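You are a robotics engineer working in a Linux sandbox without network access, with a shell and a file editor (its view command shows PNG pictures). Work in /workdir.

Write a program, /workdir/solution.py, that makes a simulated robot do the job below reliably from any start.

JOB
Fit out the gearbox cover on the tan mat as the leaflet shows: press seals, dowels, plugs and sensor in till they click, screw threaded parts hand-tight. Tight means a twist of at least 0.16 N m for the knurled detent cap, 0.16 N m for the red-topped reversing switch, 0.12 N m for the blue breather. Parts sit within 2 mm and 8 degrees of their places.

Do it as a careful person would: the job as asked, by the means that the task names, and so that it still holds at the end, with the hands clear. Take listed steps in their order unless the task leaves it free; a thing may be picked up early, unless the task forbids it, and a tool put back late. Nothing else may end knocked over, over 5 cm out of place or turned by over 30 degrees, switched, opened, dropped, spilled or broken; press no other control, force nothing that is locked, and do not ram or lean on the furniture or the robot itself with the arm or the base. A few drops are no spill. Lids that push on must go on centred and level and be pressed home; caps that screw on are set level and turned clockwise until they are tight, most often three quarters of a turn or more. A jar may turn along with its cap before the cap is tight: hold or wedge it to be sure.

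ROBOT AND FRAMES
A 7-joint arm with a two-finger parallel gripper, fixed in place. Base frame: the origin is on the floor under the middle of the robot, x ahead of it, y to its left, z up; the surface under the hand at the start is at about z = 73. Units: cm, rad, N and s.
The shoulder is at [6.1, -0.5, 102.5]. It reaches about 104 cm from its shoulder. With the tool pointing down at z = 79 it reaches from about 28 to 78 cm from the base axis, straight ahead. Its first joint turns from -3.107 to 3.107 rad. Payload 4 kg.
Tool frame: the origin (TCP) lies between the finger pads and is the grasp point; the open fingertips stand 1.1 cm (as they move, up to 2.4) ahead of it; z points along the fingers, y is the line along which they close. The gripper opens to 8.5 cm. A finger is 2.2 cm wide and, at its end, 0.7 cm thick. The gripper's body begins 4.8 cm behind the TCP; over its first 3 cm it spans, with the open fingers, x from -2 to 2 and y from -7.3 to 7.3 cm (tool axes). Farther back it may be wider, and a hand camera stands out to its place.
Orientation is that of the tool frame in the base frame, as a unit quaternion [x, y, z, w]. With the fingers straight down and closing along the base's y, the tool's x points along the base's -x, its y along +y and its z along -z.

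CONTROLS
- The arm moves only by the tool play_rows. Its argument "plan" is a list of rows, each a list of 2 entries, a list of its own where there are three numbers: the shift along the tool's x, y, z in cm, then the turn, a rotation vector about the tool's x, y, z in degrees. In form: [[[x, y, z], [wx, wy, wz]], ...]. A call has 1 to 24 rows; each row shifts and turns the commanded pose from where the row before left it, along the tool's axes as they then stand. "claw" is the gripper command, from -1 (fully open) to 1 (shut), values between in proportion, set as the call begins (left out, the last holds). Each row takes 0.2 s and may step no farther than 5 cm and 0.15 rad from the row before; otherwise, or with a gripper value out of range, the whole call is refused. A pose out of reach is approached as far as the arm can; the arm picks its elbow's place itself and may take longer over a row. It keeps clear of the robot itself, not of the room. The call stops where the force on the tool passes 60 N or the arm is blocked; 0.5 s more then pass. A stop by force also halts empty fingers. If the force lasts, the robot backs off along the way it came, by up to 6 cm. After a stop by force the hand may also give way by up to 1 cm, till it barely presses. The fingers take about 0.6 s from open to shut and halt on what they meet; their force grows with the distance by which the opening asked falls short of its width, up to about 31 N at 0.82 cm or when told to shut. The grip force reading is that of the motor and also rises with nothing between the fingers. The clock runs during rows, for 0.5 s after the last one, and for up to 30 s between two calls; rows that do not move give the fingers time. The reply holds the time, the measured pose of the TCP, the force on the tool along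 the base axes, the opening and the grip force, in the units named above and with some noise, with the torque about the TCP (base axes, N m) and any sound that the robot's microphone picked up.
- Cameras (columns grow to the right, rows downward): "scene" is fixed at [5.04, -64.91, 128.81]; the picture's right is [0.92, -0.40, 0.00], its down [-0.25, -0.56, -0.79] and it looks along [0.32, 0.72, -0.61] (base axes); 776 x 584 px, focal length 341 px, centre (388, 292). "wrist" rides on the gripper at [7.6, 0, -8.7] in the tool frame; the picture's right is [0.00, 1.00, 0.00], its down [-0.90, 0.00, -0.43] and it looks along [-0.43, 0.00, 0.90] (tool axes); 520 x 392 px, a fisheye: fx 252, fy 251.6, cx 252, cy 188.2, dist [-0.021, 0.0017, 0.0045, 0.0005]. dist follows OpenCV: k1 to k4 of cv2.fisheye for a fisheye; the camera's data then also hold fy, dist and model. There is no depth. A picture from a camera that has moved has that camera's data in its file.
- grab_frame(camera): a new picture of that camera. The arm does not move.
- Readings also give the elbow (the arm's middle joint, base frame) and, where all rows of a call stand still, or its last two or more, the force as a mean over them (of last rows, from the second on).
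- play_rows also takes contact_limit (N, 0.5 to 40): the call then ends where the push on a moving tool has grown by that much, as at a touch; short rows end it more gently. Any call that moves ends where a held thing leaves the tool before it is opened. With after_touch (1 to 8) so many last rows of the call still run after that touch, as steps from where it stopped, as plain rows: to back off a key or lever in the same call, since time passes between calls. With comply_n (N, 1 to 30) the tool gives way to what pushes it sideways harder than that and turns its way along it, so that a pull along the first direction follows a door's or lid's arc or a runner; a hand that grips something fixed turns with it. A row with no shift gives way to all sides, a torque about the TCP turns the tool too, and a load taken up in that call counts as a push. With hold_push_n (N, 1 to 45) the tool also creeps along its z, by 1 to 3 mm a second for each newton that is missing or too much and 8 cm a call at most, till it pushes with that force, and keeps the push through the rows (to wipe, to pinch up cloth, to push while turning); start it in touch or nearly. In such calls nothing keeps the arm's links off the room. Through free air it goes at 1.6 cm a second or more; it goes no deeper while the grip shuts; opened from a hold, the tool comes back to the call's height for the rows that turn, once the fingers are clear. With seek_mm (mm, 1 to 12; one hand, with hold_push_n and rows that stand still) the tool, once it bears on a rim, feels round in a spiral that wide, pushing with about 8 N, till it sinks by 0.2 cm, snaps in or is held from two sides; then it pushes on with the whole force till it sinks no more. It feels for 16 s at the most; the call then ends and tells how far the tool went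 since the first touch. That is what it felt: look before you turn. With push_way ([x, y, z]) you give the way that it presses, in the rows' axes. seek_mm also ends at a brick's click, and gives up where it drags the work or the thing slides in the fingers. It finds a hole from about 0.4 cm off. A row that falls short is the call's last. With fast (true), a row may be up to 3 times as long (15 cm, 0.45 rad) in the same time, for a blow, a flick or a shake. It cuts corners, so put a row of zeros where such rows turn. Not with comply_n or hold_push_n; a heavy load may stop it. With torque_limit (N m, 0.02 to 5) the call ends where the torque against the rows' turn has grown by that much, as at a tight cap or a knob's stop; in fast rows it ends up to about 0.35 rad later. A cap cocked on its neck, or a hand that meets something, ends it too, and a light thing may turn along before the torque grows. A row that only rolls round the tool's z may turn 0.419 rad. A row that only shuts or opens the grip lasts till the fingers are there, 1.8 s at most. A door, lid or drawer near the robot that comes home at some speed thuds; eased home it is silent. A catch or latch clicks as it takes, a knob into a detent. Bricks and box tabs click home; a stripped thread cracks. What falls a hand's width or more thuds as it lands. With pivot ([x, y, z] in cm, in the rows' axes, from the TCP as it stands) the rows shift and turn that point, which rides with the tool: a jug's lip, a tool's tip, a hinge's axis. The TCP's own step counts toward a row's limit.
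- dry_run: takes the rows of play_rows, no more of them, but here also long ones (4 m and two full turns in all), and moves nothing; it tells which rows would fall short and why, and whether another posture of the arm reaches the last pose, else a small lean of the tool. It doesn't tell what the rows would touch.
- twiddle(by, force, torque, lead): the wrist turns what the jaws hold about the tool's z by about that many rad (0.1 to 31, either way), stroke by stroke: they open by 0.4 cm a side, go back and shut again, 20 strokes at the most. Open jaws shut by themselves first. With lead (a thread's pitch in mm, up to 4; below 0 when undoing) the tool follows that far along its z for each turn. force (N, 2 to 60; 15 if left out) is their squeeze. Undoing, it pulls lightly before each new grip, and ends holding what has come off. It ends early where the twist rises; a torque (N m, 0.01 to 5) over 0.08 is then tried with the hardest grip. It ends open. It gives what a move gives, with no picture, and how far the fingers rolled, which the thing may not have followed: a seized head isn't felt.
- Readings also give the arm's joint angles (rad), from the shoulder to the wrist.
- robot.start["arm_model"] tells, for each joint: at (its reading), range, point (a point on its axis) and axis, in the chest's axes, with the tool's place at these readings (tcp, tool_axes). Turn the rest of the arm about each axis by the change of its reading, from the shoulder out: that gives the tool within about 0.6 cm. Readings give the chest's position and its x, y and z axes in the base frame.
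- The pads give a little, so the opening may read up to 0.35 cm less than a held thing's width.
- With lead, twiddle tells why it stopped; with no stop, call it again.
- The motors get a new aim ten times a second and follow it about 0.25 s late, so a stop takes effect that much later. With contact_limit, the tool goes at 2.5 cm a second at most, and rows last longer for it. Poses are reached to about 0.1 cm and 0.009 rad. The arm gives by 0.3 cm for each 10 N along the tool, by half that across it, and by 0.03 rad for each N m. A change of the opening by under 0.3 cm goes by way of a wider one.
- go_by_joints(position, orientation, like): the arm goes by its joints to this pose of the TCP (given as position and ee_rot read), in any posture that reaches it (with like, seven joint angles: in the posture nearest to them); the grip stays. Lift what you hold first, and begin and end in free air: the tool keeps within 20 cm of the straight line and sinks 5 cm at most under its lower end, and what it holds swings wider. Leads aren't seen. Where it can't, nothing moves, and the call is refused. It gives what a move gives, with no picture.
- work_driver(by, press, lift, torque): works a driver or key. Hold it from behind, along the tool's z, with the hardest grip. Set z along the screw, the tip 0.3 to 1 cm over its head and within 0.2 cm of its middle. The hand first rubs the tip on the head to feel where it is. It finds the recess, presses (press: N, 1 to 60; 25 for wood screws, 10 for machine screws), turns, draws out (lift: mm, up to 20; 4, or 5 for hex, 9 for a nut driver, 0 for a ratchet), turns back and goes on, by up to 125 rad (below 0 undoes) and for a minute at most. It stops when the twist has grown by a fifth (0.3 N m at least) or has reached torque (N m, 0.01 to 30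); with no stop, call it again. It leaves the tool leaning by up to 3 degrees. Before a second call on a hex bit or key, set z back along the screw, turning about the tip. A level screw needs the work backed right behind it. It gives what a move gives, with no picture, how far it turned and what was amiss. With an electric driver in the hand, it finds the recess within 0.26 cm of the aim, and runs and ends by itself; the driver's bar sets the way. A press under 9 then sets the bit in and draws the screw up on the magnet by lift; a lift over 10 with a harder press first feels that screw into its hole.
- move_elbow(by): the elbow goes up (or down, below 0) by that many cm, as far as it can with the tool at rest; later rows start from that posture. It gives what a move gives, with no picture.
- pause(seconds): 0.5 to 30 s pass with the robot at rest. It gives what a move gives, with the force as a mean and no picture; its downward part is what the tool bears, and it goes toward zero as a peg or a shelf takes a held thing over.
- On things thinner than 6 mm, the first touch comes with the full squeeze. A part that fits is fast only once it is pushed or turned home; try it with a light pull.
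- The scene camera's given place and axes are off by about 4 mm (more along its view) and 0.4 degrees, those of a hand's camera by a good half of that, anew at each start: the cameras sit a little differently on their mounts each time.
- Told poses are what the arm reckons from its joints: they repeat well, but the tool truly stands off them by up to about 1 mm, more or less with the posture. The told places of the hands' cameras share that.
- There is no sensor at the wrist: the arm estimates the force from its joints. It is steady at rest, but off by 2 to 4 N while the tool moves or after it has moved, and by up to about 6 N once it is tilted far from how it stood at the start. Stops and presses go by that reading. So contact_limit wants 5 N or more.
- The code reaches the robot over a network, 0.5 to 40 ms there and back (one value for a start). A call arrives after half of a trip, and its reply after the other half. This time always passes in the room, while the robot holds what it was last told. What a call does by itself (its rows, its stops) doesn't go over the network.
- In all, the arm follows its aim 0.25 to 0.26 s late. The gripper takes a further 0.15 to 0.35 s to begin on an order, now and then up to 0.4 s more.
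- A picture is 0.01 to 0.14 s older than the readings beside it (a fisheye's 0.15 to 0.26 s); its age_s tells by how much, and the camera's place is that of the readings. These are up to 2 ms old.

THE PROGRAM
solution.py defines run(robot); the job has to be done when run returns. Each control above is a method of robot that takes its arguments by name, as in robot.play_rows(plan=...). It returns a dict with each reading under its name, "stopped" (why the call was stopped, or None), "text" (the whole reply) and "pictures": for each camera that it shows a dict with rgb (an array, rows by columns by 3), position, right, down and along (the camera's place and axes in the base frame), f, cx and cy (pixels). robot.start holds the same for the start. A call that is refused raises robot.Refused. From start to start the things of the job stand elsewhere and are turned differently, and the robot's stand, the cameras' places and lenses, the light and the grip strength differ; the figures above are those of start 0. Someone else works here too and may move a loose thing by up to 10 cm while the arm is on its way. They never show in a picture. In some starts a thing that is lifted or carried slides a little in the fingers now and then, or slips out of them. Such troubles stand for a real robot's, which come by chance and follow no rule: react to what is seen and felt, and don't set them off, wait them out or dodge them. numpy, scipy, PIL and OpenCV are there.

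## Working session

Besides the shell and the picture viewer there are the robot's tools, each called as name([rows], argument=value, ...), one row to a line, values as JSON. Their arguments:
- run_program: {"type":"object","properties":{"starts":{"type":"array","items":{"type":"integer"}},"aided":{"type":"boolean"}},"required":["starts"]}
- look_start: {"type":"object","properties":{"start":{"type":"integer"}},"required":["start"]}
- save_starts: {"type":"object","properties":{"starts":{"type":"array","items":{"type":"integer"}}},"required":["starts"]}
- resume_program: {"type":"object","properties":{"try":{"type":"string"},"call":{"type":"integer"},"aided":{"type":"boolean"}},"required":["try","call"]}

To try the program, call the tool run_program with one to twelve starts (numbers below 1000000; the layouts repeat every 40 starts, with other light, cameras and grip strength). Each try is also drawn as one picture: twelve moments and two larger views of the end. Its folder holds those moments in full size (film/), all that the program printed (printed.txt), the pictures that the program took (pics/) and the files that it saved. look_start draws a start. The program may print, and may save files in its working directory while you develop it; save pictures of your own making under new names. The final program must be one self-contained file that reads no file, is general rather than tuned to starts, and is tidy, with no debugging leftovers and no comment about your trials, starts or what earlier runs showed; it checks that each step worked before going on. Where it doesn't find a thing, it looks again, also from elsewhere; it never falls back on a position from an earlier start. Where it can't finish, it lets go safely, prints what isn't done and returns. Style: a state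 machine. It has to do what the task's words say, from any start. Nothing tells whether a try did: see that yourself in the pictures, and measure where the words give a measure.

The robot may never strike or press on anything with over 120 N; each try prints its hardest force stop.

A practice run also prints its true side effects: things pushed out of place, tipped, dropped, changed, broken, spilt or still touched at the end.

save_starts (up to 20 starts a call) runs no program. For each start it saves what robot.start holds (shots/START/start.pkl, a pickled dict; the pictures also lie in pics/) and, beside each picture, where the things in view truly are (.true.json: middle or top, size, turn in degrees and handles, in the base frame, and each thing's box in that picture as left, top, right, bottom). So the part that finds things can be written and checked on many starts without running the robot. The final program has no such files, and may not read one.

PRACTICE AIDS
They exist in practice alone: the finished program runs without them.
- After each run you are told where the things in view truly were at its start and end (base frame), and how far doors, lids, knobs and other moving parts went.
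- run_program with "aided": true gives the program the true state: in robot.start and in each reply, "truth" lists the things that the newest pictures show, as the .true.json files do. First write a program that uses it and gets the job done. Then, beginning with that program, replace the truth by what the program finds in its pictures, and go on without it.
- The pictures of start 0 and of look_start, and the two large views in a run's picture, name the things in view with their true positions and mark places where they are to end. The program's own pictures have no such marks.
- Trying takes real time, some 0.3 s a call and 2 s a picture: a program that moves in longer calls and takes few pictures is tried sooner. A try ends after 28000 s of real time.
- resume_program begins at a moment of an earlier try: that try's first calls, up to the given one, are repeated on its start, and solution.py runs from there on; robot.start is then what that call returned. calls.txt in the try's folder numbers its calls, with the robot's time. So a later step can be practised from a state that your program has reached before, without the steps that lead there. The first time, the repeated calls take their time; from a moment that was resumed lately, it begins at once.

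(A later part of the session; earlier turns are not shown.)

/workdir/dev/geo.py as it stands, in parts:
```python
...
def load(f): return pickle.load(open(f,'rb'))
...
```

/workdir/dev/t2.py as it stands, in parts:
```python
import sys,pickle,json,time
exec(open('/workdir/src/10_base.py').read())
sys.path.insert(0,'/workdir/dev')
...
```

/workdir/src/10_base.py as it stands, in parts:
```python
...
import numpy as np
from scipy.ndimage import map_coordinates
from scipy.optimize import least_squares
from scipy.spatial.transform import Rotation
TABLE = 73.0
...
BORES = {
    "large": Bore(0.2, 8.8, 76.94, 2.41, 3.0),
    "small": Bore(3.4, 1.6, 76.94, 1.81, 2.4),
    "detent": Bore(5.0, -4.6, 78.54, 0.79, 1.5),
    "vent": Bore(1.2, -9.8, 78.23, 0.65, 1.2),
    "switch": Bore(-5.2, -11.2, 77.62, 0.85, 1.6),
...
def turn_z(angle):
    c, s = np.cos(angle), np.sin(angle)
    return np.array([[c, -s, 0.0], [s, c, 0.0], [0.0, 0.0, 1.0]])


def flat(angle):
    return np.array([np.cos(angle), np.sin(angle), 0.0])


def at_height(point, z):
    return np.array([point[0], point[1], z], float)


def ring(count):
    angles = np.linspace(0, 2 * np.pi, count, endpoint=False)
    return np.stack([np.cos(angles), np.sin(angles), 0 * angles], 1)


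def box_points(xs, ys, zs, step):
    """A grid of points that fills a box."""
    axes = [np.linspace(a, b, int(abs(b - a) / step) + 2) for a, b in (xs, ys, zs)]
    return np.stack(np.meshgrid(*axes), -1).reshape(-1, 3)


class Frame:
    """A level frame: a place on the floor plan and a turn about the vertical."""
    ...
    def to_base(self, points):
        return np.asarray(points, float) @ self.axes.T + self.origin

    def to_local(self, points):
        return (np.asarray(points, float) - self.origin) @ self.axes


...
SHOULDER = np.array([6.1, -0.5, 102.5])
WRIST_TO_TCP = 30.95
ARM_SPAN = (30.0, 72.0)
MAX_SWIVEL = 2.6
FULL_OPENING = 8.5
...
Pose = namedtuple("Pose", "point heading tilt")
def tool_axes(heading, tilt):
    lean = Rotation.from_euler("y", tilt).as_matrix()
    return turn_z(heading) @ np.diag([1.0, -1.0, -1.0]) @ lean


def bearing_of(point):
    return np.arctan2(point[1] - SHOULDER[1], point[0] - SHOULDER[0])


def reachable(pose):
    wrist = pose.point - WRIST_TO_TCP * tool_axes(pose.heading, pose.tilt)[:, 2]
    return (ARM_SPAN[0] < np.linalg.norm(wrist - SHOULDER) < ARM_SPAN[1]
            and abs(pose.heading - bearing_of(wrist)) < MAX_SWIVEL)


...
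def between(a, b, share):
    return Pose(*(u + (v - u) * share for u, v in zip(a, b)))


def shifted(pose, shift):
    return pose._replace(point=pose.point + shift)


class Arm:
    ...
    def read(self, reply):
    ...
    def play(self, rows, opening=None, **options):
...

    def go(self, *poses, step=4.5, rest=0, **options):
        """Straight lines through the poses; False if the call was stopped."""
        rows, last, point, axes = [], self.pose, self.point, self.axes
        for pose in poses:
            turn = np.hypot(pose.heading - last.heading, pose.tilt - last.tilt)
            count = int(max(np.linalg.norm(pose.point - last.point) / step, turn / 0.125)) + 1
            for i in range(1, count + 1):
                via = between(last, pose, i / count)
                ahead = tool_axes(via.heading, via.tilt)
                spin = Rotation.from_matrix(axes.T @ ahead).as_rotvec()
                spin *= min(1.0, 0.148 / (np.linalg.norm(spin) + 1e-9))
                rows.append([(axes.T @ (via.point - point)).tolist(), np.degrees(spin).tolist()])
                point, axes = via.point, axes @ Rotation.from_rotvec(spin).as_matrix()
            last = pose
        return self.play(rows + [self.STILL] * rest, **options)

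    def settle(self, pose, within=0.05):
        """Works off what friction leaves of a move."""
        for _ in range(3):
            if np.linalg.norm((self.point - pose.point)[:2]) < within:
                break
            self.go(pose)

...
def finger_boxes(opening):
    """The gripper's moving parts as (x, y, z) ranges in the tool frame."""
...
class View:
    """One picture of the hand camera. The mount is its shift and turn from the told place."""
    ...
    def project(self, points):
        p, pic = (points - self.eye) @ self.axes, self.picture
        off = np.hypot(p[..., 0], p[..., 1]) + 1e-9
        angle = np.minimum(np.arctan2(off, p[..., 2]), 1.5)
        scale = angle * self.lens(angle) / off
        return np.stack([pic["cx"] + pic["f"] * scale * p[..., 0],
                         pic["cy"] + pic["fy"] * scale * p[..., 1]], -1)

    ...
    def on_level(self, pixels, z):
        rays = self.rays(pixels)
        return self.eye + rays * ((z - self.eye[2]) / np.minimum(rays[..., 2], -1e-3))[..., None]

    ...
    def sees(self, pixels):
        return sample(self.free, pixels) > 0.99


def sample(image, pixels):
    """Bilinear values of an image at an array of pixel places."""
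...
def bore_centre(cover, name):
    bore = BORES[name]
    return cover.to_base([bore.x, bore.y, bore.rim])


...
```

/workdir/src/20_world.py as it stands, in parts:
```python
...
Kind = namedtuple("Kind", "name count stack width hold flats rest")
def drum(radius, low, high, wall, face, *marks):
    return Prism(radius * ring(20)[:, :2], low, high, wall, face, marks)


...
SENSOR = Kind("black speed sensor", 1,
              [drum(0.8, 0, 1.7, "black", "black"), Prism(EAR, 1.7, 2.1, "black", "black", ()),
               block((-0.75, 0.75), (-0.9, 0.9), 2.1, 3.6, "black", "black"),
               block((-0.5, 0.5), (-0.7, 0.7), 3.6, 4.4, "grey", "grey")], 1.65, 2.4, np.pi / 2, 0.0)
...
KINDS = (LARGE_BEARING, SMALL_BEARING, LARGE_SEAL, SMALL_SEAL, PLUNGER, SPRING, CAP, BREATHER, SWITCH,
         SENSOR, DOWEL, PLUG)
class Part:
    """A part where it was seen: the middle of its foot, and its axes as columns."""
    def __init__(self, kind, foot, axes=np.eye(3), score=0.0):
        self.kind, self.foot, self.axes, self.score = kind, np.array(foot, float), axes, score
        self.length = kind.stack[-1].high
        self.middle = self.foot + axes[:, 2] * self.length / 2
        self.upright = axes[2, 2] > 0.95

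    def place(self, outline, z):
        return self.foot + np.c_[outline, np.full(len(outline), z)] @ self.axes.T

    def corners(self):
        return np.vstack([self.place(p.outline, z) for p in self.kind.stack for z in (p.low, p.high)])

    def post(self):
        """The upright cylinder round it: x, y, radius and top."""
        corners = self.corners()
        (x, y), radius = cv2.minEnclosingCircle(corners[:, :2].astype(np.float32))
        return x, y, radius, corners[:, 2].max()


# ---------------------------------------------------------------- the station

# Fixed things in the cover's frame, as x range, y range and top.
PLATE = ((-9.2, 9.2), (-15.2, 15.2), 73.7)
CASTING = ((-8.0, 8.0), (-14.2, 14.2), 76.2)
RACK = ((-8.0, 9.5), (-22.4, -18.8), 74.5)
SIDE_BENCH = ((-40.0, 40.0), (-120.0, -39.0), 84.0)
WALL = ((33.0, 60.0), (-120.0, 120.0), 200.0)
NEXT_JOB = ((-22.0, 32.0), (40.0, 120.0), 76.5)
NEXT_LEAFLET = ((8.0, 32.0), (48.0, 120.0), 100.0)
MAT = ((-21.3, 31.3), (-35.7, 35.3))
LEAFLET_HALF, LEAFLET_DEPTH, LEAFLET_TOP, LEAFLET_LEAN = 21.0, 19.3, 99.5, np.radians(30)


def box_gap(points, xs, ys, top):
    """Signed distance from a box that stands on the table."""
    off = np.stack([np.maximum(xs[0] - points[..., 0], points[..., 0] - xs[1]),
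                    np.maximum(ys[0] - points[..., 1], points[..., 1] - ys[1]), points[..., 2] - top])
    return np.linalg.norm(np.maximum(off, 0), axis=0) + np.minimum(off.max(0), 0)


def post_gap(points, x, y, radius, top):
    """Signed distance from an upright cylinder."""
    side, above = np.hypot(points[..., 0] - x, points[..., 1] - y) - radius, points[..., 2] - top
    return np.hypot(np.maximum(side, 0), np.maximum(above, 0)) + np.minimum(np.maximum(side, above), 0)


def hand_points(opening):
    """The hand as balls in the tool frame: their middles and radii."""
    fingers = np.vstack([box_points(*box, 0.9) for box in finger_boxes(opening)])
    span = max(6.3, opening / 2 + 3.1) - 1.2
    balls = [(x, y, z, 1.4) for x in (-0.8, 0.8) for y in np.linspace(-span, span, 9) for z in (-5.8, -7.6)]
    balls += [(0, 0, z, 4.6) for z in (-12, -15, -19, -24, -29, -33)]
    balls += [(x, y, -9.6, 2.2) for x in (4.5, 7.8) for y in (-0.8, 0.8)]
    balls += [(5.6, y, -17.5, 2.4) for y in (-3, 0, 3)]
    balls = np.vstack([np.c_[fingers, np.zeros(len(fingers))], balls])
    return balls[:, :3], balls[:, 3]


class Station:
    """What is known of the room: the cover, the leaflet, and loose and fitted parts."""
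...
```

View /tmp/n17.png

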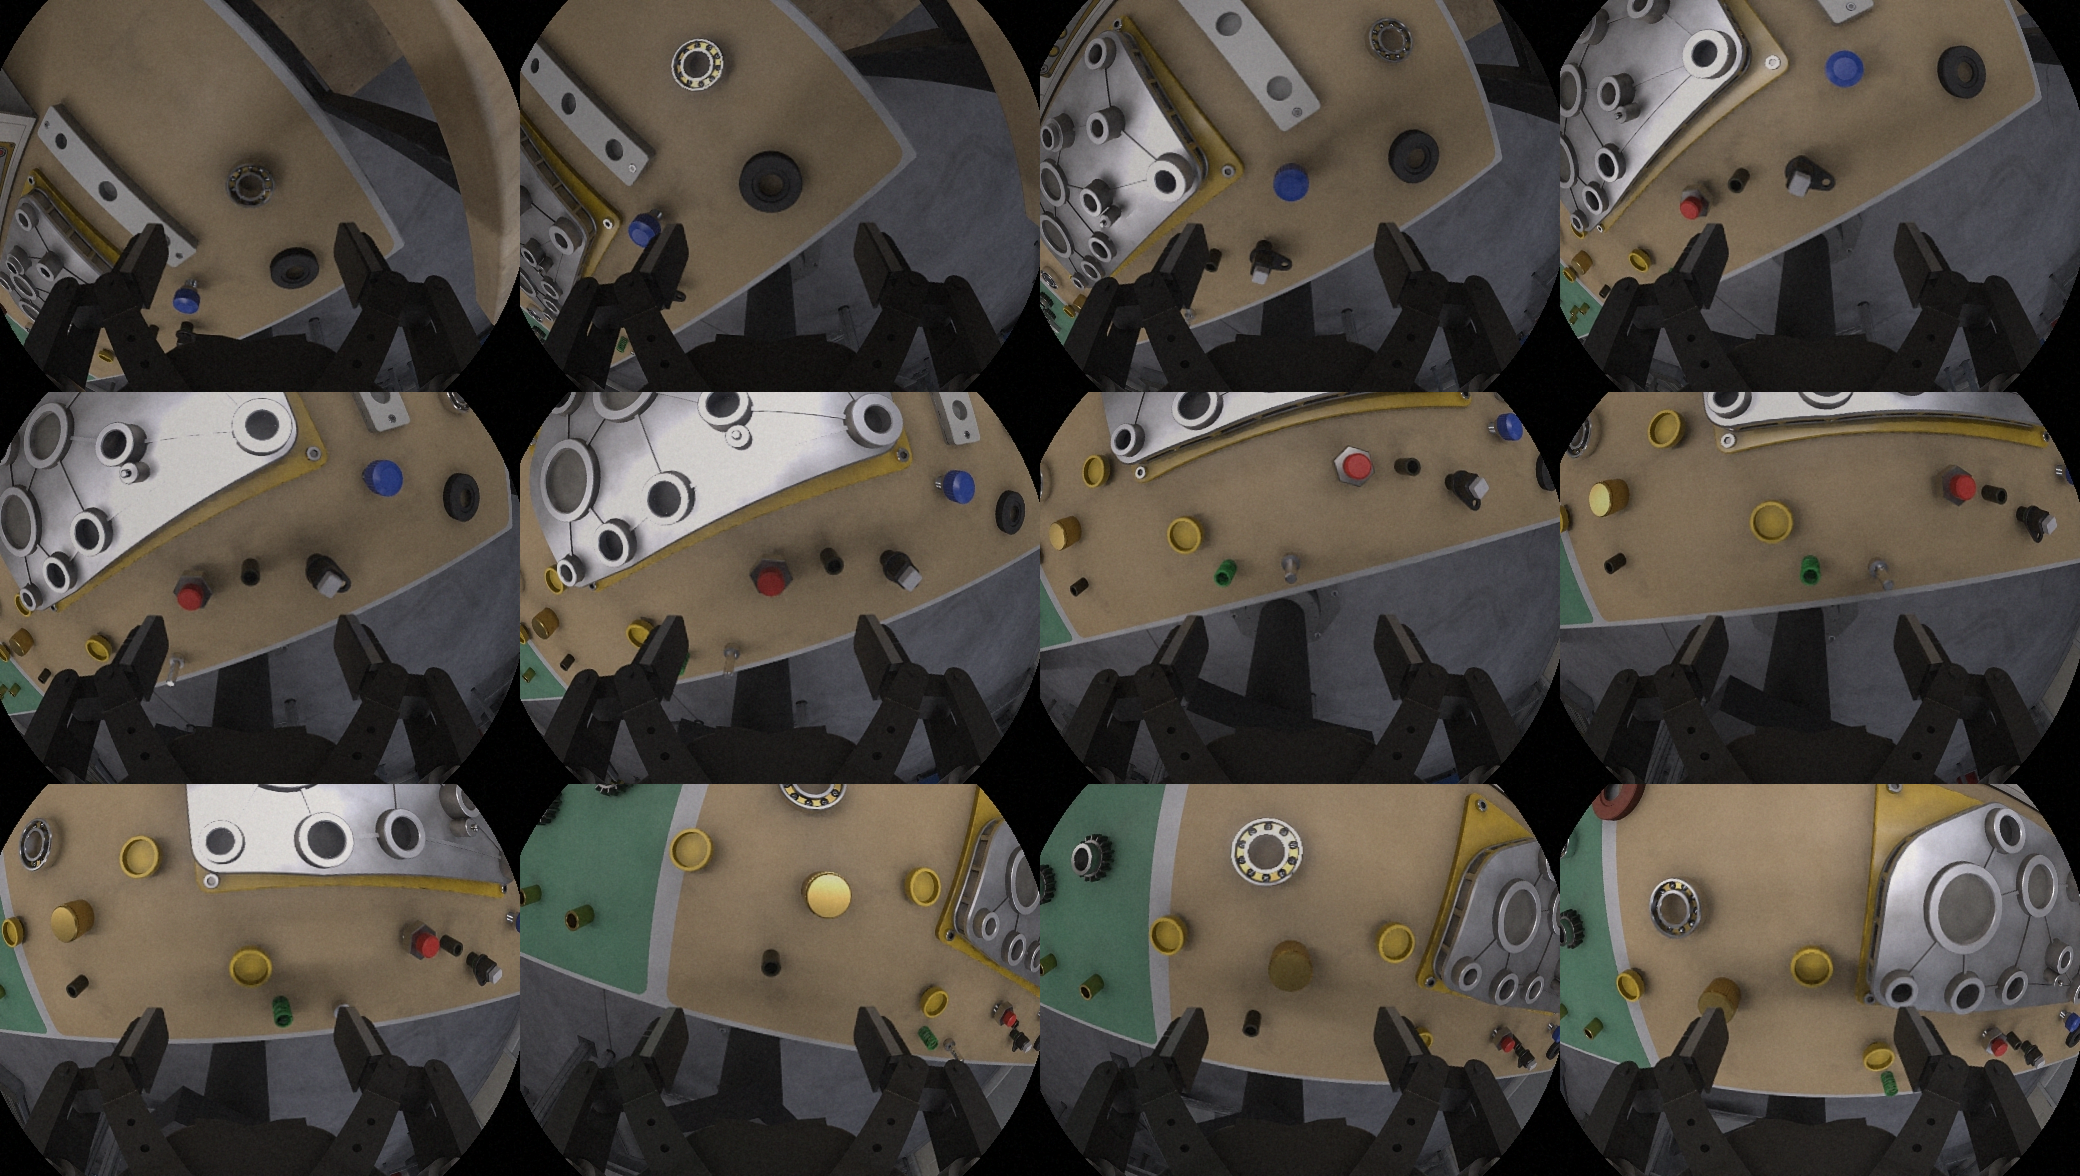

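View /tmp/n4.png

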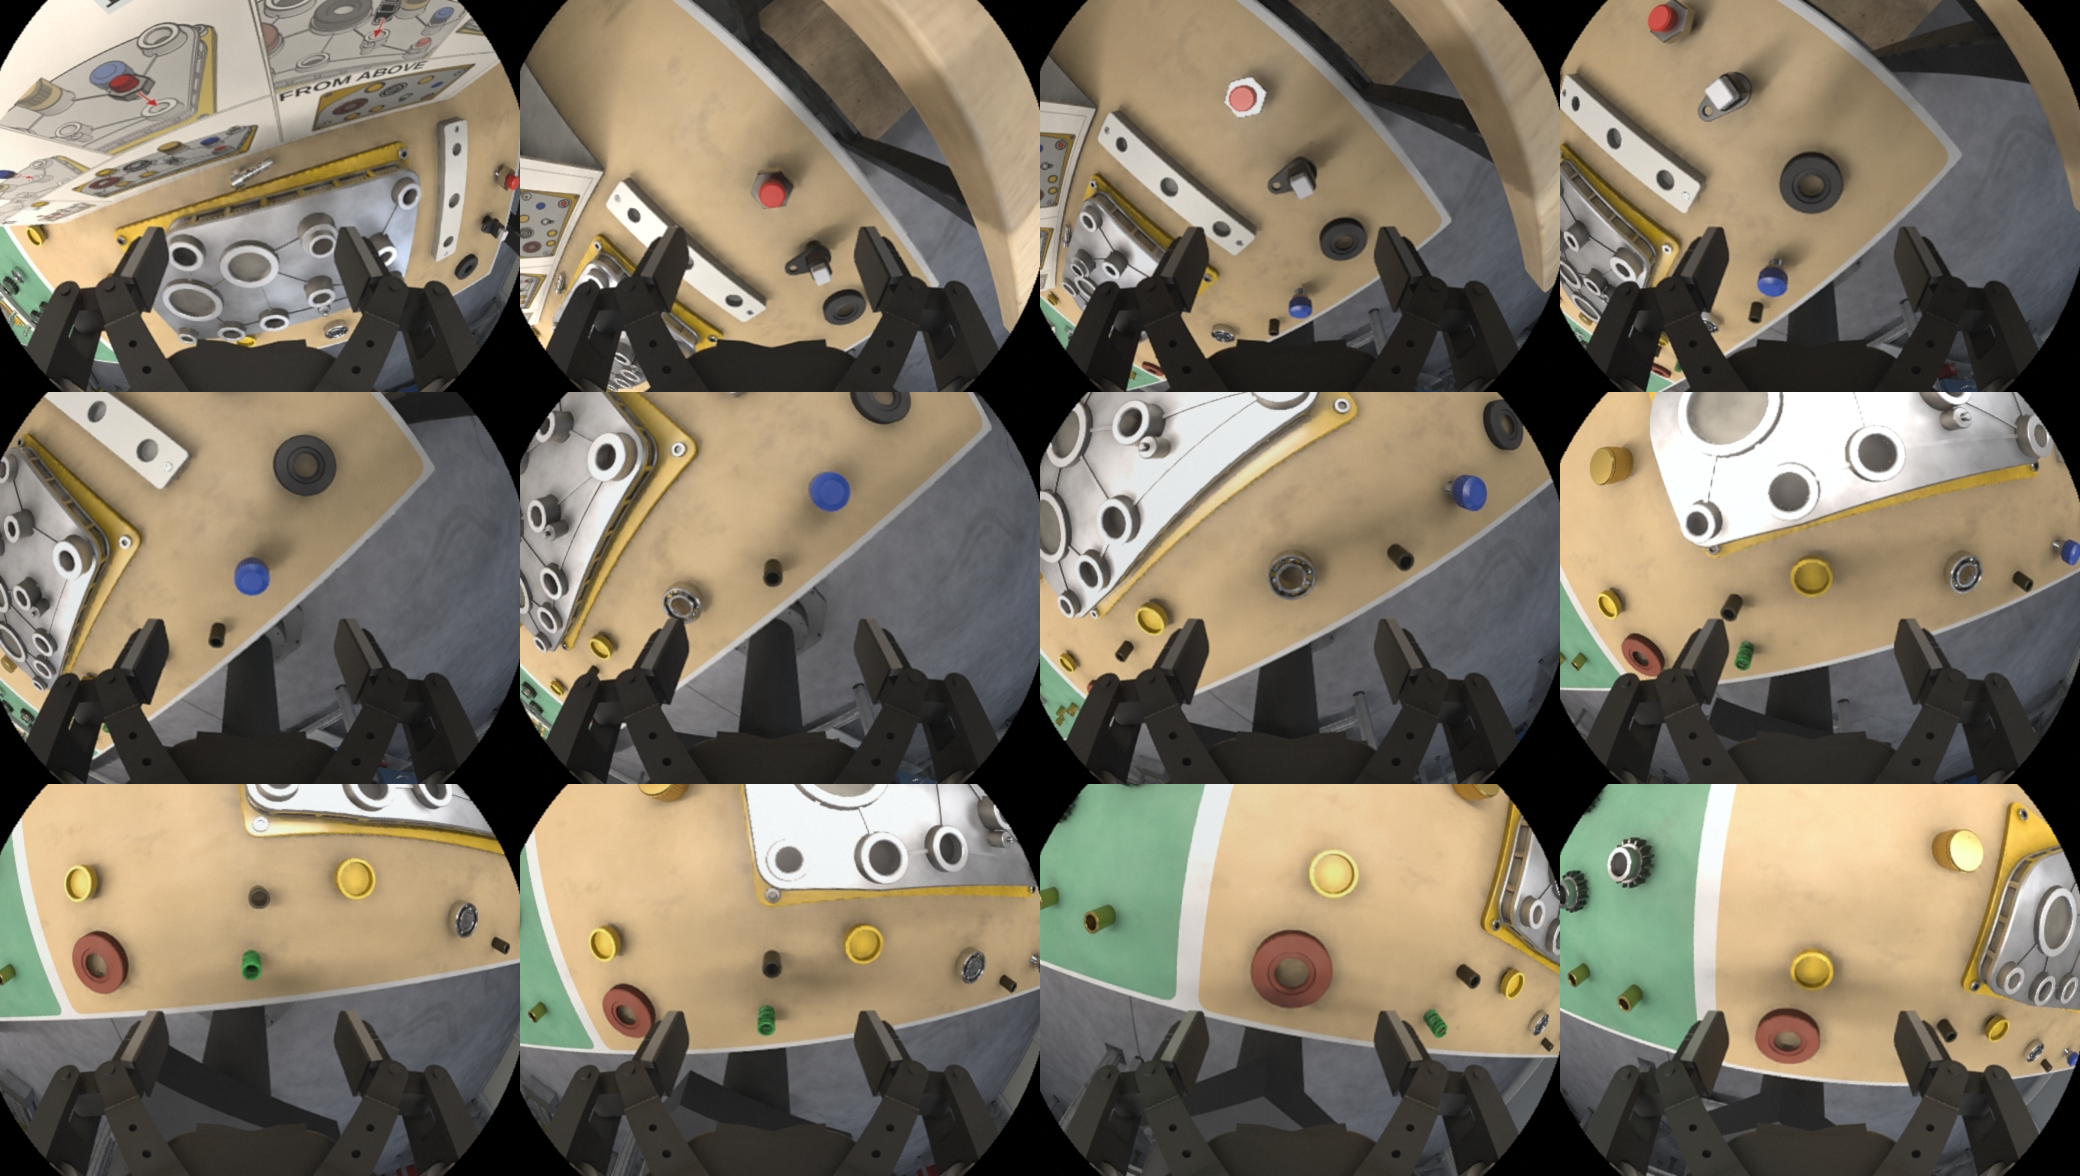

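```bash
cd /workdir
python3 - <<'E'
import json,pickle,numpy as np,glob
C=pickle.load(open('dev/covers.pkl','rb')); print(type(C), list(C.items())[:2] if isinstance(C,dict) else C[:2])
names=("bearing","seal","plunger","spring","cap","breather","switch","sensor","dowel","plug")
R=[];L=[]
for s in range(40):
    T=json.load(open(f'shots/{s}/pics/000_scene.true.json'))
    T=T if isinstance(T,list) else T['things']
    if s==0: print([t['name'] for t in T])
    for t in T:
        if 'centre' in t and any(t['name'].endswith(n) for n in names):
            c=np.array(t['centre']); R.append((np.hypot(c[0]-6.1,c[1]+.5),s,t['name']))
            if s in C:
                x,y,a=C[s][:3]; d=c[:2]-[x,y]; L.append((d[0]*np.cos(a)+d[1]*np.sin(a),-d[0]*np.sin(a)+d[1]*np.cos(a),s,t['name']))
R.sort(); print(R[:5],R[-3:])
L.sort(); print(L[:3],L[-3:]); L.sort(key=lambda l:l[1]); print(L[:3],L[-5:])
E
```

```text
<class 'dict'> [(0, (np.float64(58.124177413534206), np.float64(22.768838354206828), np.float64(0.7853981633974483))), (1, (np.float64(52.2), np.float64(0.0), np.float64(0.0)))]
['large ball bearing', 'small ball bearing', 'detent plunger', 'green detent spring', 'large oil seal', 'small oil seal', 'hollow dowel', 'hollow dowel', 'yellow port plug', 'yellow port plug', 'yellow port plug', 'knurled detent cap', 'black speed sensor', 'red-topped reversing switch', 'blue breather', 'gearbox cover leaflet']
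[(np.float64(27.244265451650552), 1, 'knurled detent cap'), (np.float64(29.88812473207377), 15, 'yellow port plug'), (np.float64(30.15045604961888), 11, 'yellow port plug'), (np.float64(30.623193824289455), 15, 'yellow port plug'), (np.float64(31.18493225902535), 14, 'hollow dowel')] [(np.float64(88.72091072571337), 6, 'red-topped reversing switch'), (np.float64(89.0879340876193), 18, 'small ball bearing'), (np.float64(91.161230794675), 19, 'small ball bearing')]
[(np.float64(-21.773950262553974), np.float64(13.090811690796325), 2, 'hollow dowel'), (np.float64(-21.32922804741756), np.float64(13.959797974644669), 9, 'green detent spring'), (np.float64(-20.43044737829952), np.float64(-31.094025894517706), 7, 'black speed sensor')] [(np.float64(22.885403923166145), np.float64(31.131370849898488), 13, 'large oil seal'), (np.float64(23.599999999999994), np.float64(25.8), 3, 'yellow port plug'), (np.float64(25.581745930520228), np.float64(27.54558441227157), 15, 'large oil seal')]
[(np.float64(7.783113191043723), np.float64(-34.46768029778865), 0, 'blue breather'), (np.float64(-7.843946673178978), np.float64(-34.2146319705837), 16, 'black speed sensor'), (np.float64(1.469404692058962), np.float64(-34.18483758531403), 15, 'detent plunger')] [(np.float64(-16.04638533494294), np.float64(36.59655121145938), 0, 'large oil seal'), (np.float64(-8.147247532078094), np.float64(36.65792565073284), 30, 'yellow port plug'), (np.float64(-6.5), np.float64(36.7), 3, 'yellow port plug'), (np.float64(-16.500443788924546), np.float64(36.70817818242701), 33, 'yellow port plug'), (np.float64(-6.359022432687238), np.float64(36.84959953866432), 16, 'large oil seal')]
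```

```bash
cd /workdir && python3 - <<'E'
s=open('src/10_base.py').read()
s=s.replace("from scipy.ndimage import map_coordinates\n","")
s=s.replace("ARM_SPAN = (30.0, 72.0)","ARM_SPAN = (24.0, 72.0)")
s=s.replace('''def reachable(pose):
    wrist = pose.point - WRIST_TO_TCP * tool_axes(pose.heading, pose.tilt)[:, 2]
    return (ARM_SPAN[0] < np.linalg.norm(wrist - SHOULDER) < ARM_SPAN[1]
            and abs(pose.heading - bearing_of(wrist)) < MAX_SWIVEL)
''','''def wrist_of(pose):
    return pose.point - WRIST_TO_TCP * tool_axes(pose.heading, pose.tilt)[:, 2]


def reachable(pose):
    wrist = wrist_of(pose)
    return (ARM_SPAN[0] < np.linalg.norm(wrist - SHOULDER) < ARM_SPAN[1]
            and abs(pose.heading - bearing_of(wrist)) < MAX_SWIVEL)


def within_reach(pose):
    """The pose, shifted level by as much as the arm's length asks."""
    x, y, z = wrist_of(pose) - SHOULDER
    limits = np.sqrt(np.maximum(np.square(np.add(ARM_SPAN, [0, 0.7])) - z * z, 1))
    out = np.hypot(x, y)
    return shifted(pose, np.array([x, y, 0]) * (np.clip(out, *limits) / out - 1))
''')
open('src/10_base.py','w').write(s)
w=open('src/20_world.py').read()
w=w[:w.index("# ---------------------------------------------------------------- the station")]
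w+='''# ---------------------------------------------------------------- the station

# Fixed things in the cover's frame, as x range, y range and top.
PLATE = ((-9.2, 9.2), (-15.2, 15.2), 73.7)
CASTING = ((-8.0, 8.0), (-14.2, 14.2), 76.2)
RACK = ((-8.0, 9.5), (-22.4, -18.8), 74.5)
SURROUNDINGS = (((-40.0, 40.0), (-120.0, -39.0), 84.0), ((33.0, 60.0), (-120.0, 120.0), 200.0),
                ((-22.0, 32.0), (41.0, 120.0), 76.5), ((8.0, 32.0), (48.0, 120.0), 100.0))
MAT = ((-21.4, 31.4), (-35.8, 35.5))
BENCH = ((-22.0, 32.0), (-36.3, 37.6))
LEAFLET_HALF, LEAFLET_DEPTH, LEAFLET_TOP, LEAFLET_LEAN = 21.0, 19.3, 99.5, np.radians(30)


def inside(points, xs, ys, margin=0.0):
    return ((points[..., 0] > xs[0] + margin) & (points[..., 0] < xs[1] - margin)
            & (points[..., 1] > ys[0] + margin) & (points[..., 1] < ys[1] - margin))


class Solid:
    """A box that stands on the table, its front leaning back by an angle."""

    def __init__(self, frame, xs, ys, top, lean=0.0):
        normals = np.array([[-np.cos(lean), 0, np.sin(lean)], [1, 0, 0], [0, -1, 0], [0, 1, 0], [0, 0, 1]])
        corners = np.array([[xs[0], ys[0], TABLE], [xs[1], ys[1], top]])[[0, 1, 0, 1, 1]]
        self.normals = normals @ frame.axes.T
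        self.offsets = (self.normals * frame.to_base(corners)).sum(1)

    def gap(self, points):
        off = points @ self.normals.T - self.offsets
        return np.linalg.norm(np.maximum(off, 0), axis=-1) + np.minimum(off.max(-1), 0)

    def hides(self, eye, points, margin=0.0):
        """Whether it stands between the eye and the points."""
        enter, leave = 0.0, 1.0
        for normal, offset in zip(self.normals, self.offsets + margin):
            along = (points - eye) @ normal + 1e-9
            share = (offset - eye @ normal) / along
            enter = np.maximum(enter, np.where(along < 0, share, 0))
            leave = np.minimum(leave, np.where(along > 0, share, 1))
        return enter < leave


def post_gap(points, x, y, radius, top):
    """Signed distance from an upright cylinder."""
    side, above = np.hypot(points[..., 0] - x, points[..., 1] - y) - radius, points[..., 2] - top
    return np.hypot(np.maximum(side, 0), np.maximum(above, 0)) + np.minimum(np.maximum(side, above), 0)


def hand_points(opening):
    """The hand as balls in the tool frame: their middles and radii."""
    fingers = np.vstack([box_points(*box, 0.9) for box in finger_boxes(opening)])
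    span = max(6.3, opening / 2 + 3.1) - 1.2
    balls = [(x, y, z, 1.4) for x in (-0.8, 0.8) for y in np.linspace(-span, span, 9) for z in (-5.8, -7.6)]
    balls += [(0, 0, z, 4.6) for z in (-12, -15, -19, -24, -29, -33)]
    balls += [(x, y, -9.6, 2.2) for x in (4.5, 7.8) for y in (-0.8, 0.8)]
    balls += [(5.6, y, -17.5, 2.4) for y in (-3, 0, 3)]
    balls = np.vstack([np.c_[fingers, np.zeros(len(fingers))], balls])
    return balls[:, :3], balls[:, 3]


def in_base(poses, points):
    """Points of the tool frame at each of the poses."""
    return np.array([pose.point + points @ tool_axes(pose.heading, pose.tilt).T for pose in poses])


def densely(poses):
    """The path through the poses in short steps that the arm can reach."""
    path = []
    for a, b in zip(poses, poses[1:]):
        turn = np.hypot(b.heading - a.heading, b.tilt - a.tilt)
        count = int(np.ceil(max(np.linalg.norm(b.point - a.point) / 2.0, turn / 0.06) - 1e-6))
        path += [within_reach(between(a, b, (i + 1) / count)) for i in range(count)]
    return path


class Station:
    """What is known of the room: the cover, the leaflet, and loose and fitted parts."""

    def __init__(self, cover):
        self.cover = cover
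        self.fixtures = [Solid(cover, *box) for box in (PLATE, CASTING, RACK)]
        self.surroundings = [Solid(cover, *box) for box in SURROUNDINGS]
        self.bosses = [Part(Kind(name, 1, [drum(bore.boss, 0, bore.rim - CASTING[2], "steel", "steel")], 0, 0, 0, 0),
                            at_height(bore_centre(cover, name), CASTING[2])) for name, bore in BORES.items()]
        self.loose = []
        self.fitted = []
        self.place_leaflet(10.5, 0.0, 0.0, LEAFLET_HALF + 11)

    def place_leaflet(self, x, y, angle, half=LEAFLET_HALF):
        frame = Frame(*self.cover.to_base([x, y, 0])[:2], self.cover.angle + angle)
        self.leaflet = Solid(frame, (0, LEAFLET_DEPTH), (-half, half), LEAFLET_TOP, LEAFLET_LEAN)

    def gap(self, points, skip=None):
        """Distance of points from all that stands on the table."""
        gaps = [solid.gap(points) for solid in self.fixtures + self.surroundings + [self.leaflet]]
        posts = [part.post for part in self.bosses + self.loose + self.fitted if part is not skip]
        low = points[..., 2].min()
        return np.min(gaps + [post_gap(points, *post) for post in posts if post[3] > low - 4], 0)

    def room(self, poses, opening, skip=None):
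        """For each pose, the hand's distance from the nearest thing."""
        middles, radii = hand_points(opening)
        points = in_base(poses, middles)
        above_table = np.where(radii > 0, points[..., 2] - TABLE, np.inf)
        return (np.minimum(self.gap(points, skip), above_table) - radii).min(1)

    def viewpoint(self, target, distance, swivel=0.0):
        """A free pose from which the camera looks down at a point as steeply as it can."""
        eye, sight = np.array([7.6, 0, -8.7]), np.array([-0.21, 0, 0.978])
        options = []
        for farther in (0, 5, 10, 16):
            for off in np.radians(np.arange(-90, 91, 15)):
                for tilt in np.radians(np.arange(0, 49, 6)):
                    heading = bearing_of(target) + swivel + off
                    point = target - tool_axes(heading, tilt) @ (eye + (distance + farther) * sight)
                    pose = Pose(point, heading, tilt)
                    if reachable(pose):
                        options.append((abs(tilt - 0.2) + 0.3 * abs(off) + 0.05 * farther, pose))
        options.sort(key=lambda option: option[0])
        return next((pose for _, pose in options if self.room([pose], FULL_OPENING)[0] > 2.5), None)

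    def route(self, start, goal, opening, load=None):
        """A path to the goal over the things in between, as low as is safe.

        The load is the held part's corners in the tool frame.
        """
        def room(poses):
            gaps = self.room(poses, opening)
            return gaps if load is None else np.minimum(gaps, self.gap(in_base(poses, load)).min(1))

        ends = room([start, goal]) - 0.1
        front = [self.cover.to_base([min(x, -2.0), y, 0])
                 for x, y, _ in (self.cover.to_local(pose.point) for pose in (start, goal))]
        detours = [[], front[:1], front[1:], front]
        best = (-np.inf, [])
        for lift, detour in ((lift, d) for lift in np.arange(0, 30, 1.5) for d in detours[:1 + 3 * (lift > 7)]):
            height = min(start.point[2], goal.point[2]) + lift
            stops = [start.point] + detour + [goal.point]
            way = np.r_[0, np.cumsum([np.linalg.norm((b - a)[:2]) + 1e-3 for a, b in zip(stops, stops[1:])])]
            poses = [between(start, goal, share) for share in way / way[-1]]
            poses = [pose._replace(point=at_height(stop, max(height, pose.point[2]))) for pose, stop in zip(poses, stops)]
            path = densely([start] + poses + [goal]) or [goal]
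            need = [end + 0.25 * np.linalg.norm([via.point - pose.point for via in path], axis=1)
                    for end, pose in zip(ends, (start, goal))]
            spare = (room(path) - np.minimum(np.minimum(*need), 1.0)).min()
            if spare >= 0:
                return path
            best = max(best, (spare, path), key=lambda option: option[0])
        return best[1]
'''
w=w.replace('''        self.upright = axes[2, 2] > 0.95
''','''        self.upright = axes[2, 2] > 0.95
        self.corners = np.vstack([self.place(p.outline, z) for p in kind.stack for z in (p.low, p.high)])
        (x, y), radius = cv2.minEnclosingCircle(self.corners[:, :2].astype(np.float32))
        self.post = x, y, radius, self.corners[:, 2].max()
''')
a=w.index("    def corners(self):"); b=w.index("# ---------------------------------------------------------------- the station")
w=w[:a]+'''    def moved(self, shift, score=0.0):
        return Part(self.kind, self.foot + shift, self.axes, score)


'''+w[b:]
open('src/20_world.py','w').write(w)

s=open('src/10_base.py').read()
a=s.index("    def go(self, *poses"); b=s.index("    def settle(")
s=s[:a]+'''    def go(self, *poses, step=4.5, rest=0, **options):
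        """Along straight lines through the poses; False if the call was stopped."""
        poses = (self.pose,) + poses
        lengths = [max(np.linalg.norm(b.point - a.point) / step,
                       np.hypot(b.heading - a.heading, b.tilt - a.tilt) / 0.125) + 1e-6
                   for a, b in zip(poses, poses[1:])]
        way = np.r_[0, np.cumsum(lengths)]
        table = np.array([np.r_[pose.point, pose.heading, pose.tilt] for pose in poses])
        rows, point, axes = [], self.point, self.axes
        for at in np.linspace(0, way[-1], int(way[-1]) + 2)[1:]:
            via = np.array([np.interp(at, way, column) for column in table.T])
            spin = Rotation.from_matrix(axes.T @ tool_axes(*via[3:])).as_rotvec()
            spin *= min(1.0, 0.148 / (np.linalg.norm(spin) + 1e-9))
            rows.append([(axes.T @ (via[:3] - point)).tolist(), np.degrees(spin).tolist()])
            point, axes = via[:3], axes @ Rotation.from_rotvec(spin).as_matrix()
        return self.play(rows + [self.STILL] * rest, **options)

'''+s[b:]
open('src/10_base.py','w').write(s)
E
cat > src/30_vision.py <<'E'


# ---------------------------------------------------------------- seeing parts

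def window(image, corner, size):
    """A piece of an image, zero beyond its border."""
    return cv2.warpAffine(image, np.float32([[1, 0, -corner[0]], [0, 1, -corner[1]]]), tuple(size),
                          flags=cv2.INTER_NEAREST)


def paint(canvas, view, part, corner=0, scale=1):
    """Draws a part's looks, far prisms first; a look's value is its place in LOOKS, from 1."""
    def fill(points, look):
        pixels = ((view.project(points) - corner + 0.5) * scale - 0.5) * 16
        cv2.fillConvexPoly(canvas, cv2.convexHull(pixels.round().astype(np.int32)), LOOKS.index(look) + 1, shift=4)

    level = (view.eye - part.foot) @ part.axes[:, 2]
    for prism in sorted(part.kind.stack, key=lambda p: -abs((p.low + p.high) / 2 - level)):
        low, high = part.place(prism.outline, prism.low), part.place(prism.outline, prism.high)
        fill(np.vstack([low, high]), prism.wall)
        if level > prism.high:
            fill(high, prism.face)
            for radius, look in prism.marks:
                fill(part.place(radius * ring(20)[:, :2], prism.high), look)
        elif level < prism.low:
            fill(low, prism.face)


class Scene:
    """A view in colours relative to the mat's, with the odds of each look at each pixel."""

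    def __init__(self, view, station):
        self.view = view
        rows, columns = view.grey.shape
        table = view.on_level(np.stack(np.meshgrid(np.arange(columns), np.arange(rows)), -1), TABLE)
        local = station.cover.to_local(table)
        covered = np.zeros((rows, columns), np.uint8)
        for part in station.bosses + station.fitted:
            paint(covered, view, part)
        covered = cv2.dilate(covered, np.ones((5, 5), np.uint8)) > 0
        for solid in station.fixtures:
            covered |= solid.hides(view.eye, table, 0.15)
        self.open = (view.free > 0) & ~covered
        self.colours = self.relative(self.open & inside(local, *MAT, 0.5))
        self.open &= ~station.leaflet.hides(view.eye, table, 0.3)
        self.grounds = {"mat": inside(local, *MAT, -0.3), "bench": ~inside(local, *MAT, 0.3) & inside(local, *BENCH, -0.4),
                        "beyond": ~inside(local, *BENCH, 0.4)}

    def relative(self, on_mat):
        """Lightness, redness and blueness against the mat nearby."""
        rgb = cv2.GaussianBlur(self.view.rgb, (0, 0), 0.6) + 1
        hue = np.log(rgb[..., [0, 2]] / rgb[..., [1]])
        tan = on_mat & (hue[..., 0] > 0.06) & (hue[..., 1] < -0.15)
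        tan = tan if tan.any() else on_mat | True
        weight = np.float32(on_mat & (np.linalg.norm(hue - np.median(hue[tan], 0), axis=2) < 0.11))
        mat = ((cv2.GaussianBlur(rgb * weight[..., None], (0, 0), 14) + 1e-3 * np.median(rgb[tan], 0))
               / (cv2.GaussianBlur(weight, (0, 0), 14) + 1e-3)[..., None])
        red, green, blue = np.moveaxis(rgb / mat, 2, 0)
        light = (red + green + blue) / 3
        return np.stack([np.log(light + 0.1), (red - green) / (light + 0.2), (blue - green) / (light + 0.2)], -1)


LOOKS = ["steel", "mirror", "stem", "cage", "hole", "black", "grey", "brown", "green", "knurl", "brass", "blue", "dome", "red", "yellow", "cup"]
E
cat > dev/vlib.py <<'E'
import pickle,glob,types,sys,time
exec(''.join(open(f).read() for f in sorted(glob.glob('/workdir/src/[123]*.py'))))
K={k.name:k for k in KINDS}
def load_run(path):
    d=pickle.load(open(path+'/data.pkl','rb')); st=Station(Frame(*d['cover'])); V=[]
    for x in d['D']:
        v=View(x['pic'],types.SimpleNamespace(point=x['point'],axes=x['axes'],opening=x['opening']),d['mount']); v.tag=x['tag']; v.truth=x['truth']; V.append(v)
    return st,V
def true_part(t):
    k=K[t['name']]; c=np.array(t['centre']); yaw=np.radians(t['yaw'])
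    if t['tilt']>12: return None
    foot=at_height(c,t['foot_top_z'][0])
    if k is SENSOR:
        foot=foot+0.8*flat(yaw+np.pi/2); yaw-=np.pi/2
    return Part(k,foot,turn_z(yaw))
def true_parts(v): return [p for p in (true_part(t) for t in v.truth if t['name'] in K) if p is not None]
def save(f,im): cv2.imwrite(f,np.ascontiguousarray(np.clip(im,0,255).astype(np.uint8)[...,::-1]))
def grid(ims,n):
    ims=list(ims)+[ims[0]*0]*(-len(ims)%n)
    return np.vstack([np.hstack(ims[i:i+n]) for i in range(0,len(ims),n)])
E
cat > /tmp/a.py <<'E'
exec(open('dev/vlib.py').read())
st,V=load_run('runs/008_start6'); ims=[]
print([t for t in V[2].truth if 'leaf' in t['name']])
for v in V[1:9]+V[10:11]:
    t=time.time(); S=Scene(v,st); print(time.time()-t)
    im=v.rgb.copy()
    for m,c in ((S.open,(255,0,0)),(S.grounds['mat'],(0,0,255)),(S.grounds['beyond'],(0,255,0))):
        e=m.astype(np.uint8); im[(e-cv2.erode(e,np.ones((3,3),np.uint8)))>0]=c
    ims.append(im)
save('/tmp/a.png',grid(ims,3))
E
python3 /tmp/a.py
```

```text
[{'name': 'gearbox cover leaflet', 'centre': [76.9, 41.6, 86.3], 'size': [42.0, 19.3, 26.5], 'yaw': -46.0, 'tilt': 0, 'foot_top_z': [73.0, 99.5]}]
0.10990357398986816
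0.0803220272064209
0.07507658004760742
0.07576489448547363
0.07557916641235352
0.07756471633911133
0.07717061042785645
0.07415103912353516
0.07703566551208496
```

View /tmp/a.png

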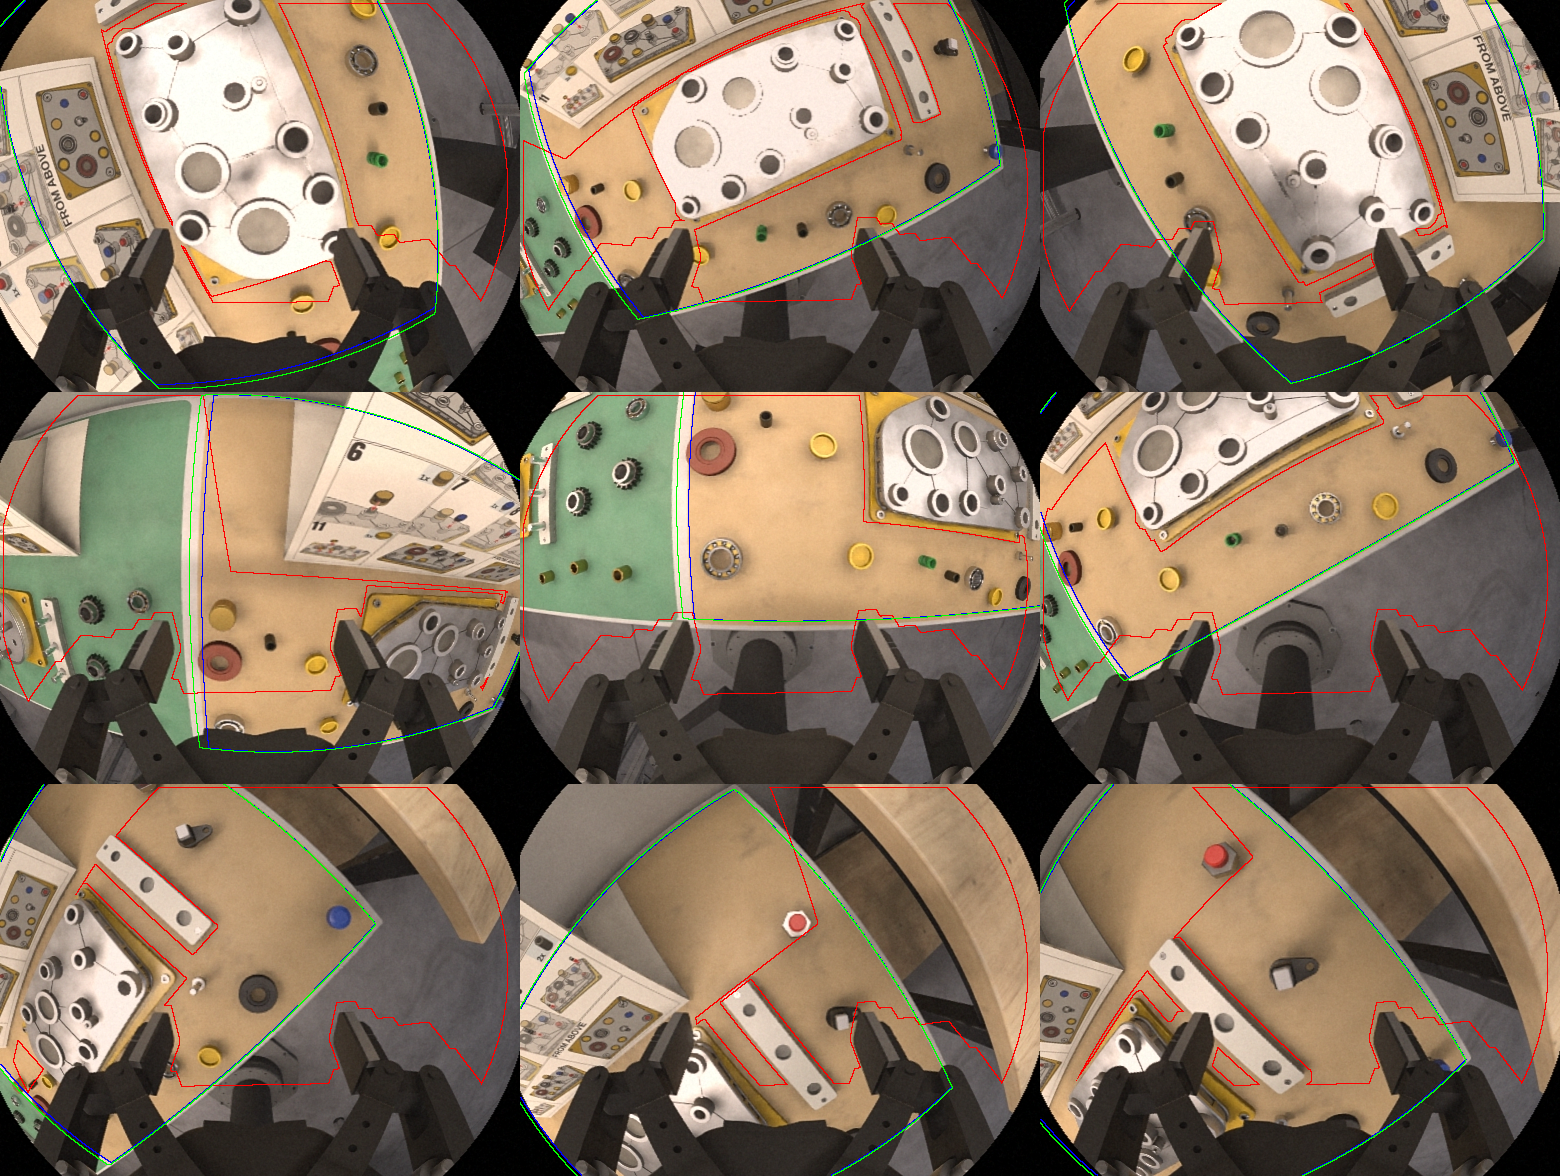

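```bash
cd /workdir && cat >> src/30_vision.py <<'E'


def find_leaflet(scenes, cover):
    """The front middle and turn of the leaflet's white stand, in the cover's frame."""
    front, side = np.arange(-20.0, 21, 2), np.arange(0.5, 16, 1.0)
    edge = np.vstack([np.c_[0 * front, front], np.c_[side, 0 * side + LEAFLET_HALF], np.c_[side, 0 * side - LEAFLET_HALF]])
    inward = np.repeat([[0.5, 0], [0, -0.5], [0, 0.5]], [len(front), len(side), len(side)], 0)
    places = box_points((8, 17), (-12, 12), (TABLE, TABLE), 0.25)[::2]
    best = (0.0, None)
    for angle in np.radians(np.arange(-7, 7.5, 1.0)):
        total = 0
        for scene in scenes:
            whiteness = np.where(scene.uncovered, np.clip(scene.colours[..., 2] / 0.15, 0, 1), np.nan)
            sides = [np.c_[edge + way * inward, 0 * edge[:, 0]] @ turn_z(angle).T for way in (1, -1)]
            inner, outer = (sample(whiteness, scene.view.project(cover.to_base(places[:, None] + s))) for s in sides)
            total = total + np.nansum((inner - outer) * (inner > 0) * (outer != 0), 1)
        best = max(best, (total.max(), (*places[total.argmax(), :2], angle)), key=lambda option: option[0])
    return best[1] if best[0] > 15 else None
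E
sed -i 's/        self.open = (view.free > 0) & ~covered/        self.uncovered = (view.free > 0) \& ~covered/; s/self.colours = self.relative(self.open & inside(local, \*MAT, 0.5))/self.colours = self.relative(self.uncovered \& inside(local, *MAT, 0.5))/; s/        self.open &= ~station.leaflet.hides(view.eye, table, 0.3)/        self.open = self.uncovered \& ~station.leaflet.hides(view.eye, table, 0.3)/' src/30_vision.py
sed -i 's/ \* (inner > 0) \* (outer != 0), 1)/, 1)/' src/30_vision.py
cat > /tmp/a.py <<'E'
exec(open('dev/vlib.py').read())
ims=[]
for s in (6,13,17,4):
    st,V=load_run(f'runs/008_start{s}')
    t=[t for v in V for t in v.truth if 'leaf' in t['name']][0]
    a=np.radians(t['yaw']+90); f=np.array(t['centre'])-flat(a)*19.3/2
    SS=[Scene(v,st) for v in V[1:9]]
    t0=time.time(); r=find_leaflet(SS,st.cover); print(s,np.round(st.cover.to_local(f)[:2],2),np.degrees(a-st.cover.angle).round(1),np.round(r[:2],2),np.degrees(r[2]),time.time()-t0)
    X,Y=np.meshgrid(np.arange(35,-26,-.1),np.arange(42,-42,-.1),indexing='ij')
    acc=[]
    for v in V[1:9]:
        px=v.project(st.cover.to_base(np.stack([X,Y,0*X+73],-1))); im=sample(v.rgb,px); im[~v.sees(px)]=np.nan
        d=np.linalg.norm(st.cover.to_base(np.stack([X,Y,0*X+73],-1))[...,:2]-v.eye[:2],axis=-1)+1000*~v.sees(px); acc.append((im,d))
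    k=np.argmin([a[1] for a in acc],0); im=np.nan_to_num(np.take_along_axis(np.array([a[0] for a in acc]),k[None,...,None],0)[0]).copy()
    for (xs,ys),c in ((MAT,(0,0,255)),(BENCH,(0,255,0)),(PLATE[:2],(255,0,0)),(RACK[:2],(255,0,0))):
        cv2.rectangle(im,(int((42-ys[0])*10),int((35-xs[0])*10)),(int((42-ys[1])*10),int((35-xs[1])*10)),c,1)
    ims.append(im)
save('/tmp/a.png',grid(ims,2))
E
python3 /tmp/a.py
```

```text
6 [11.91  5.37] -0.2 [12.38  5.32] -1.0 2.0681447982788086
13 [12.37 -0.14] 2.3 [12.38 -0.37] 3.0000000000000004 2.099534034729004
17 [11.05  1.39] 0.1 [10.92  1.36] 0.0 1.9564330577850342
4 [11.66  0.03] -0.6 [11.89 -0.12] -1.0 2.0528149604797363
```

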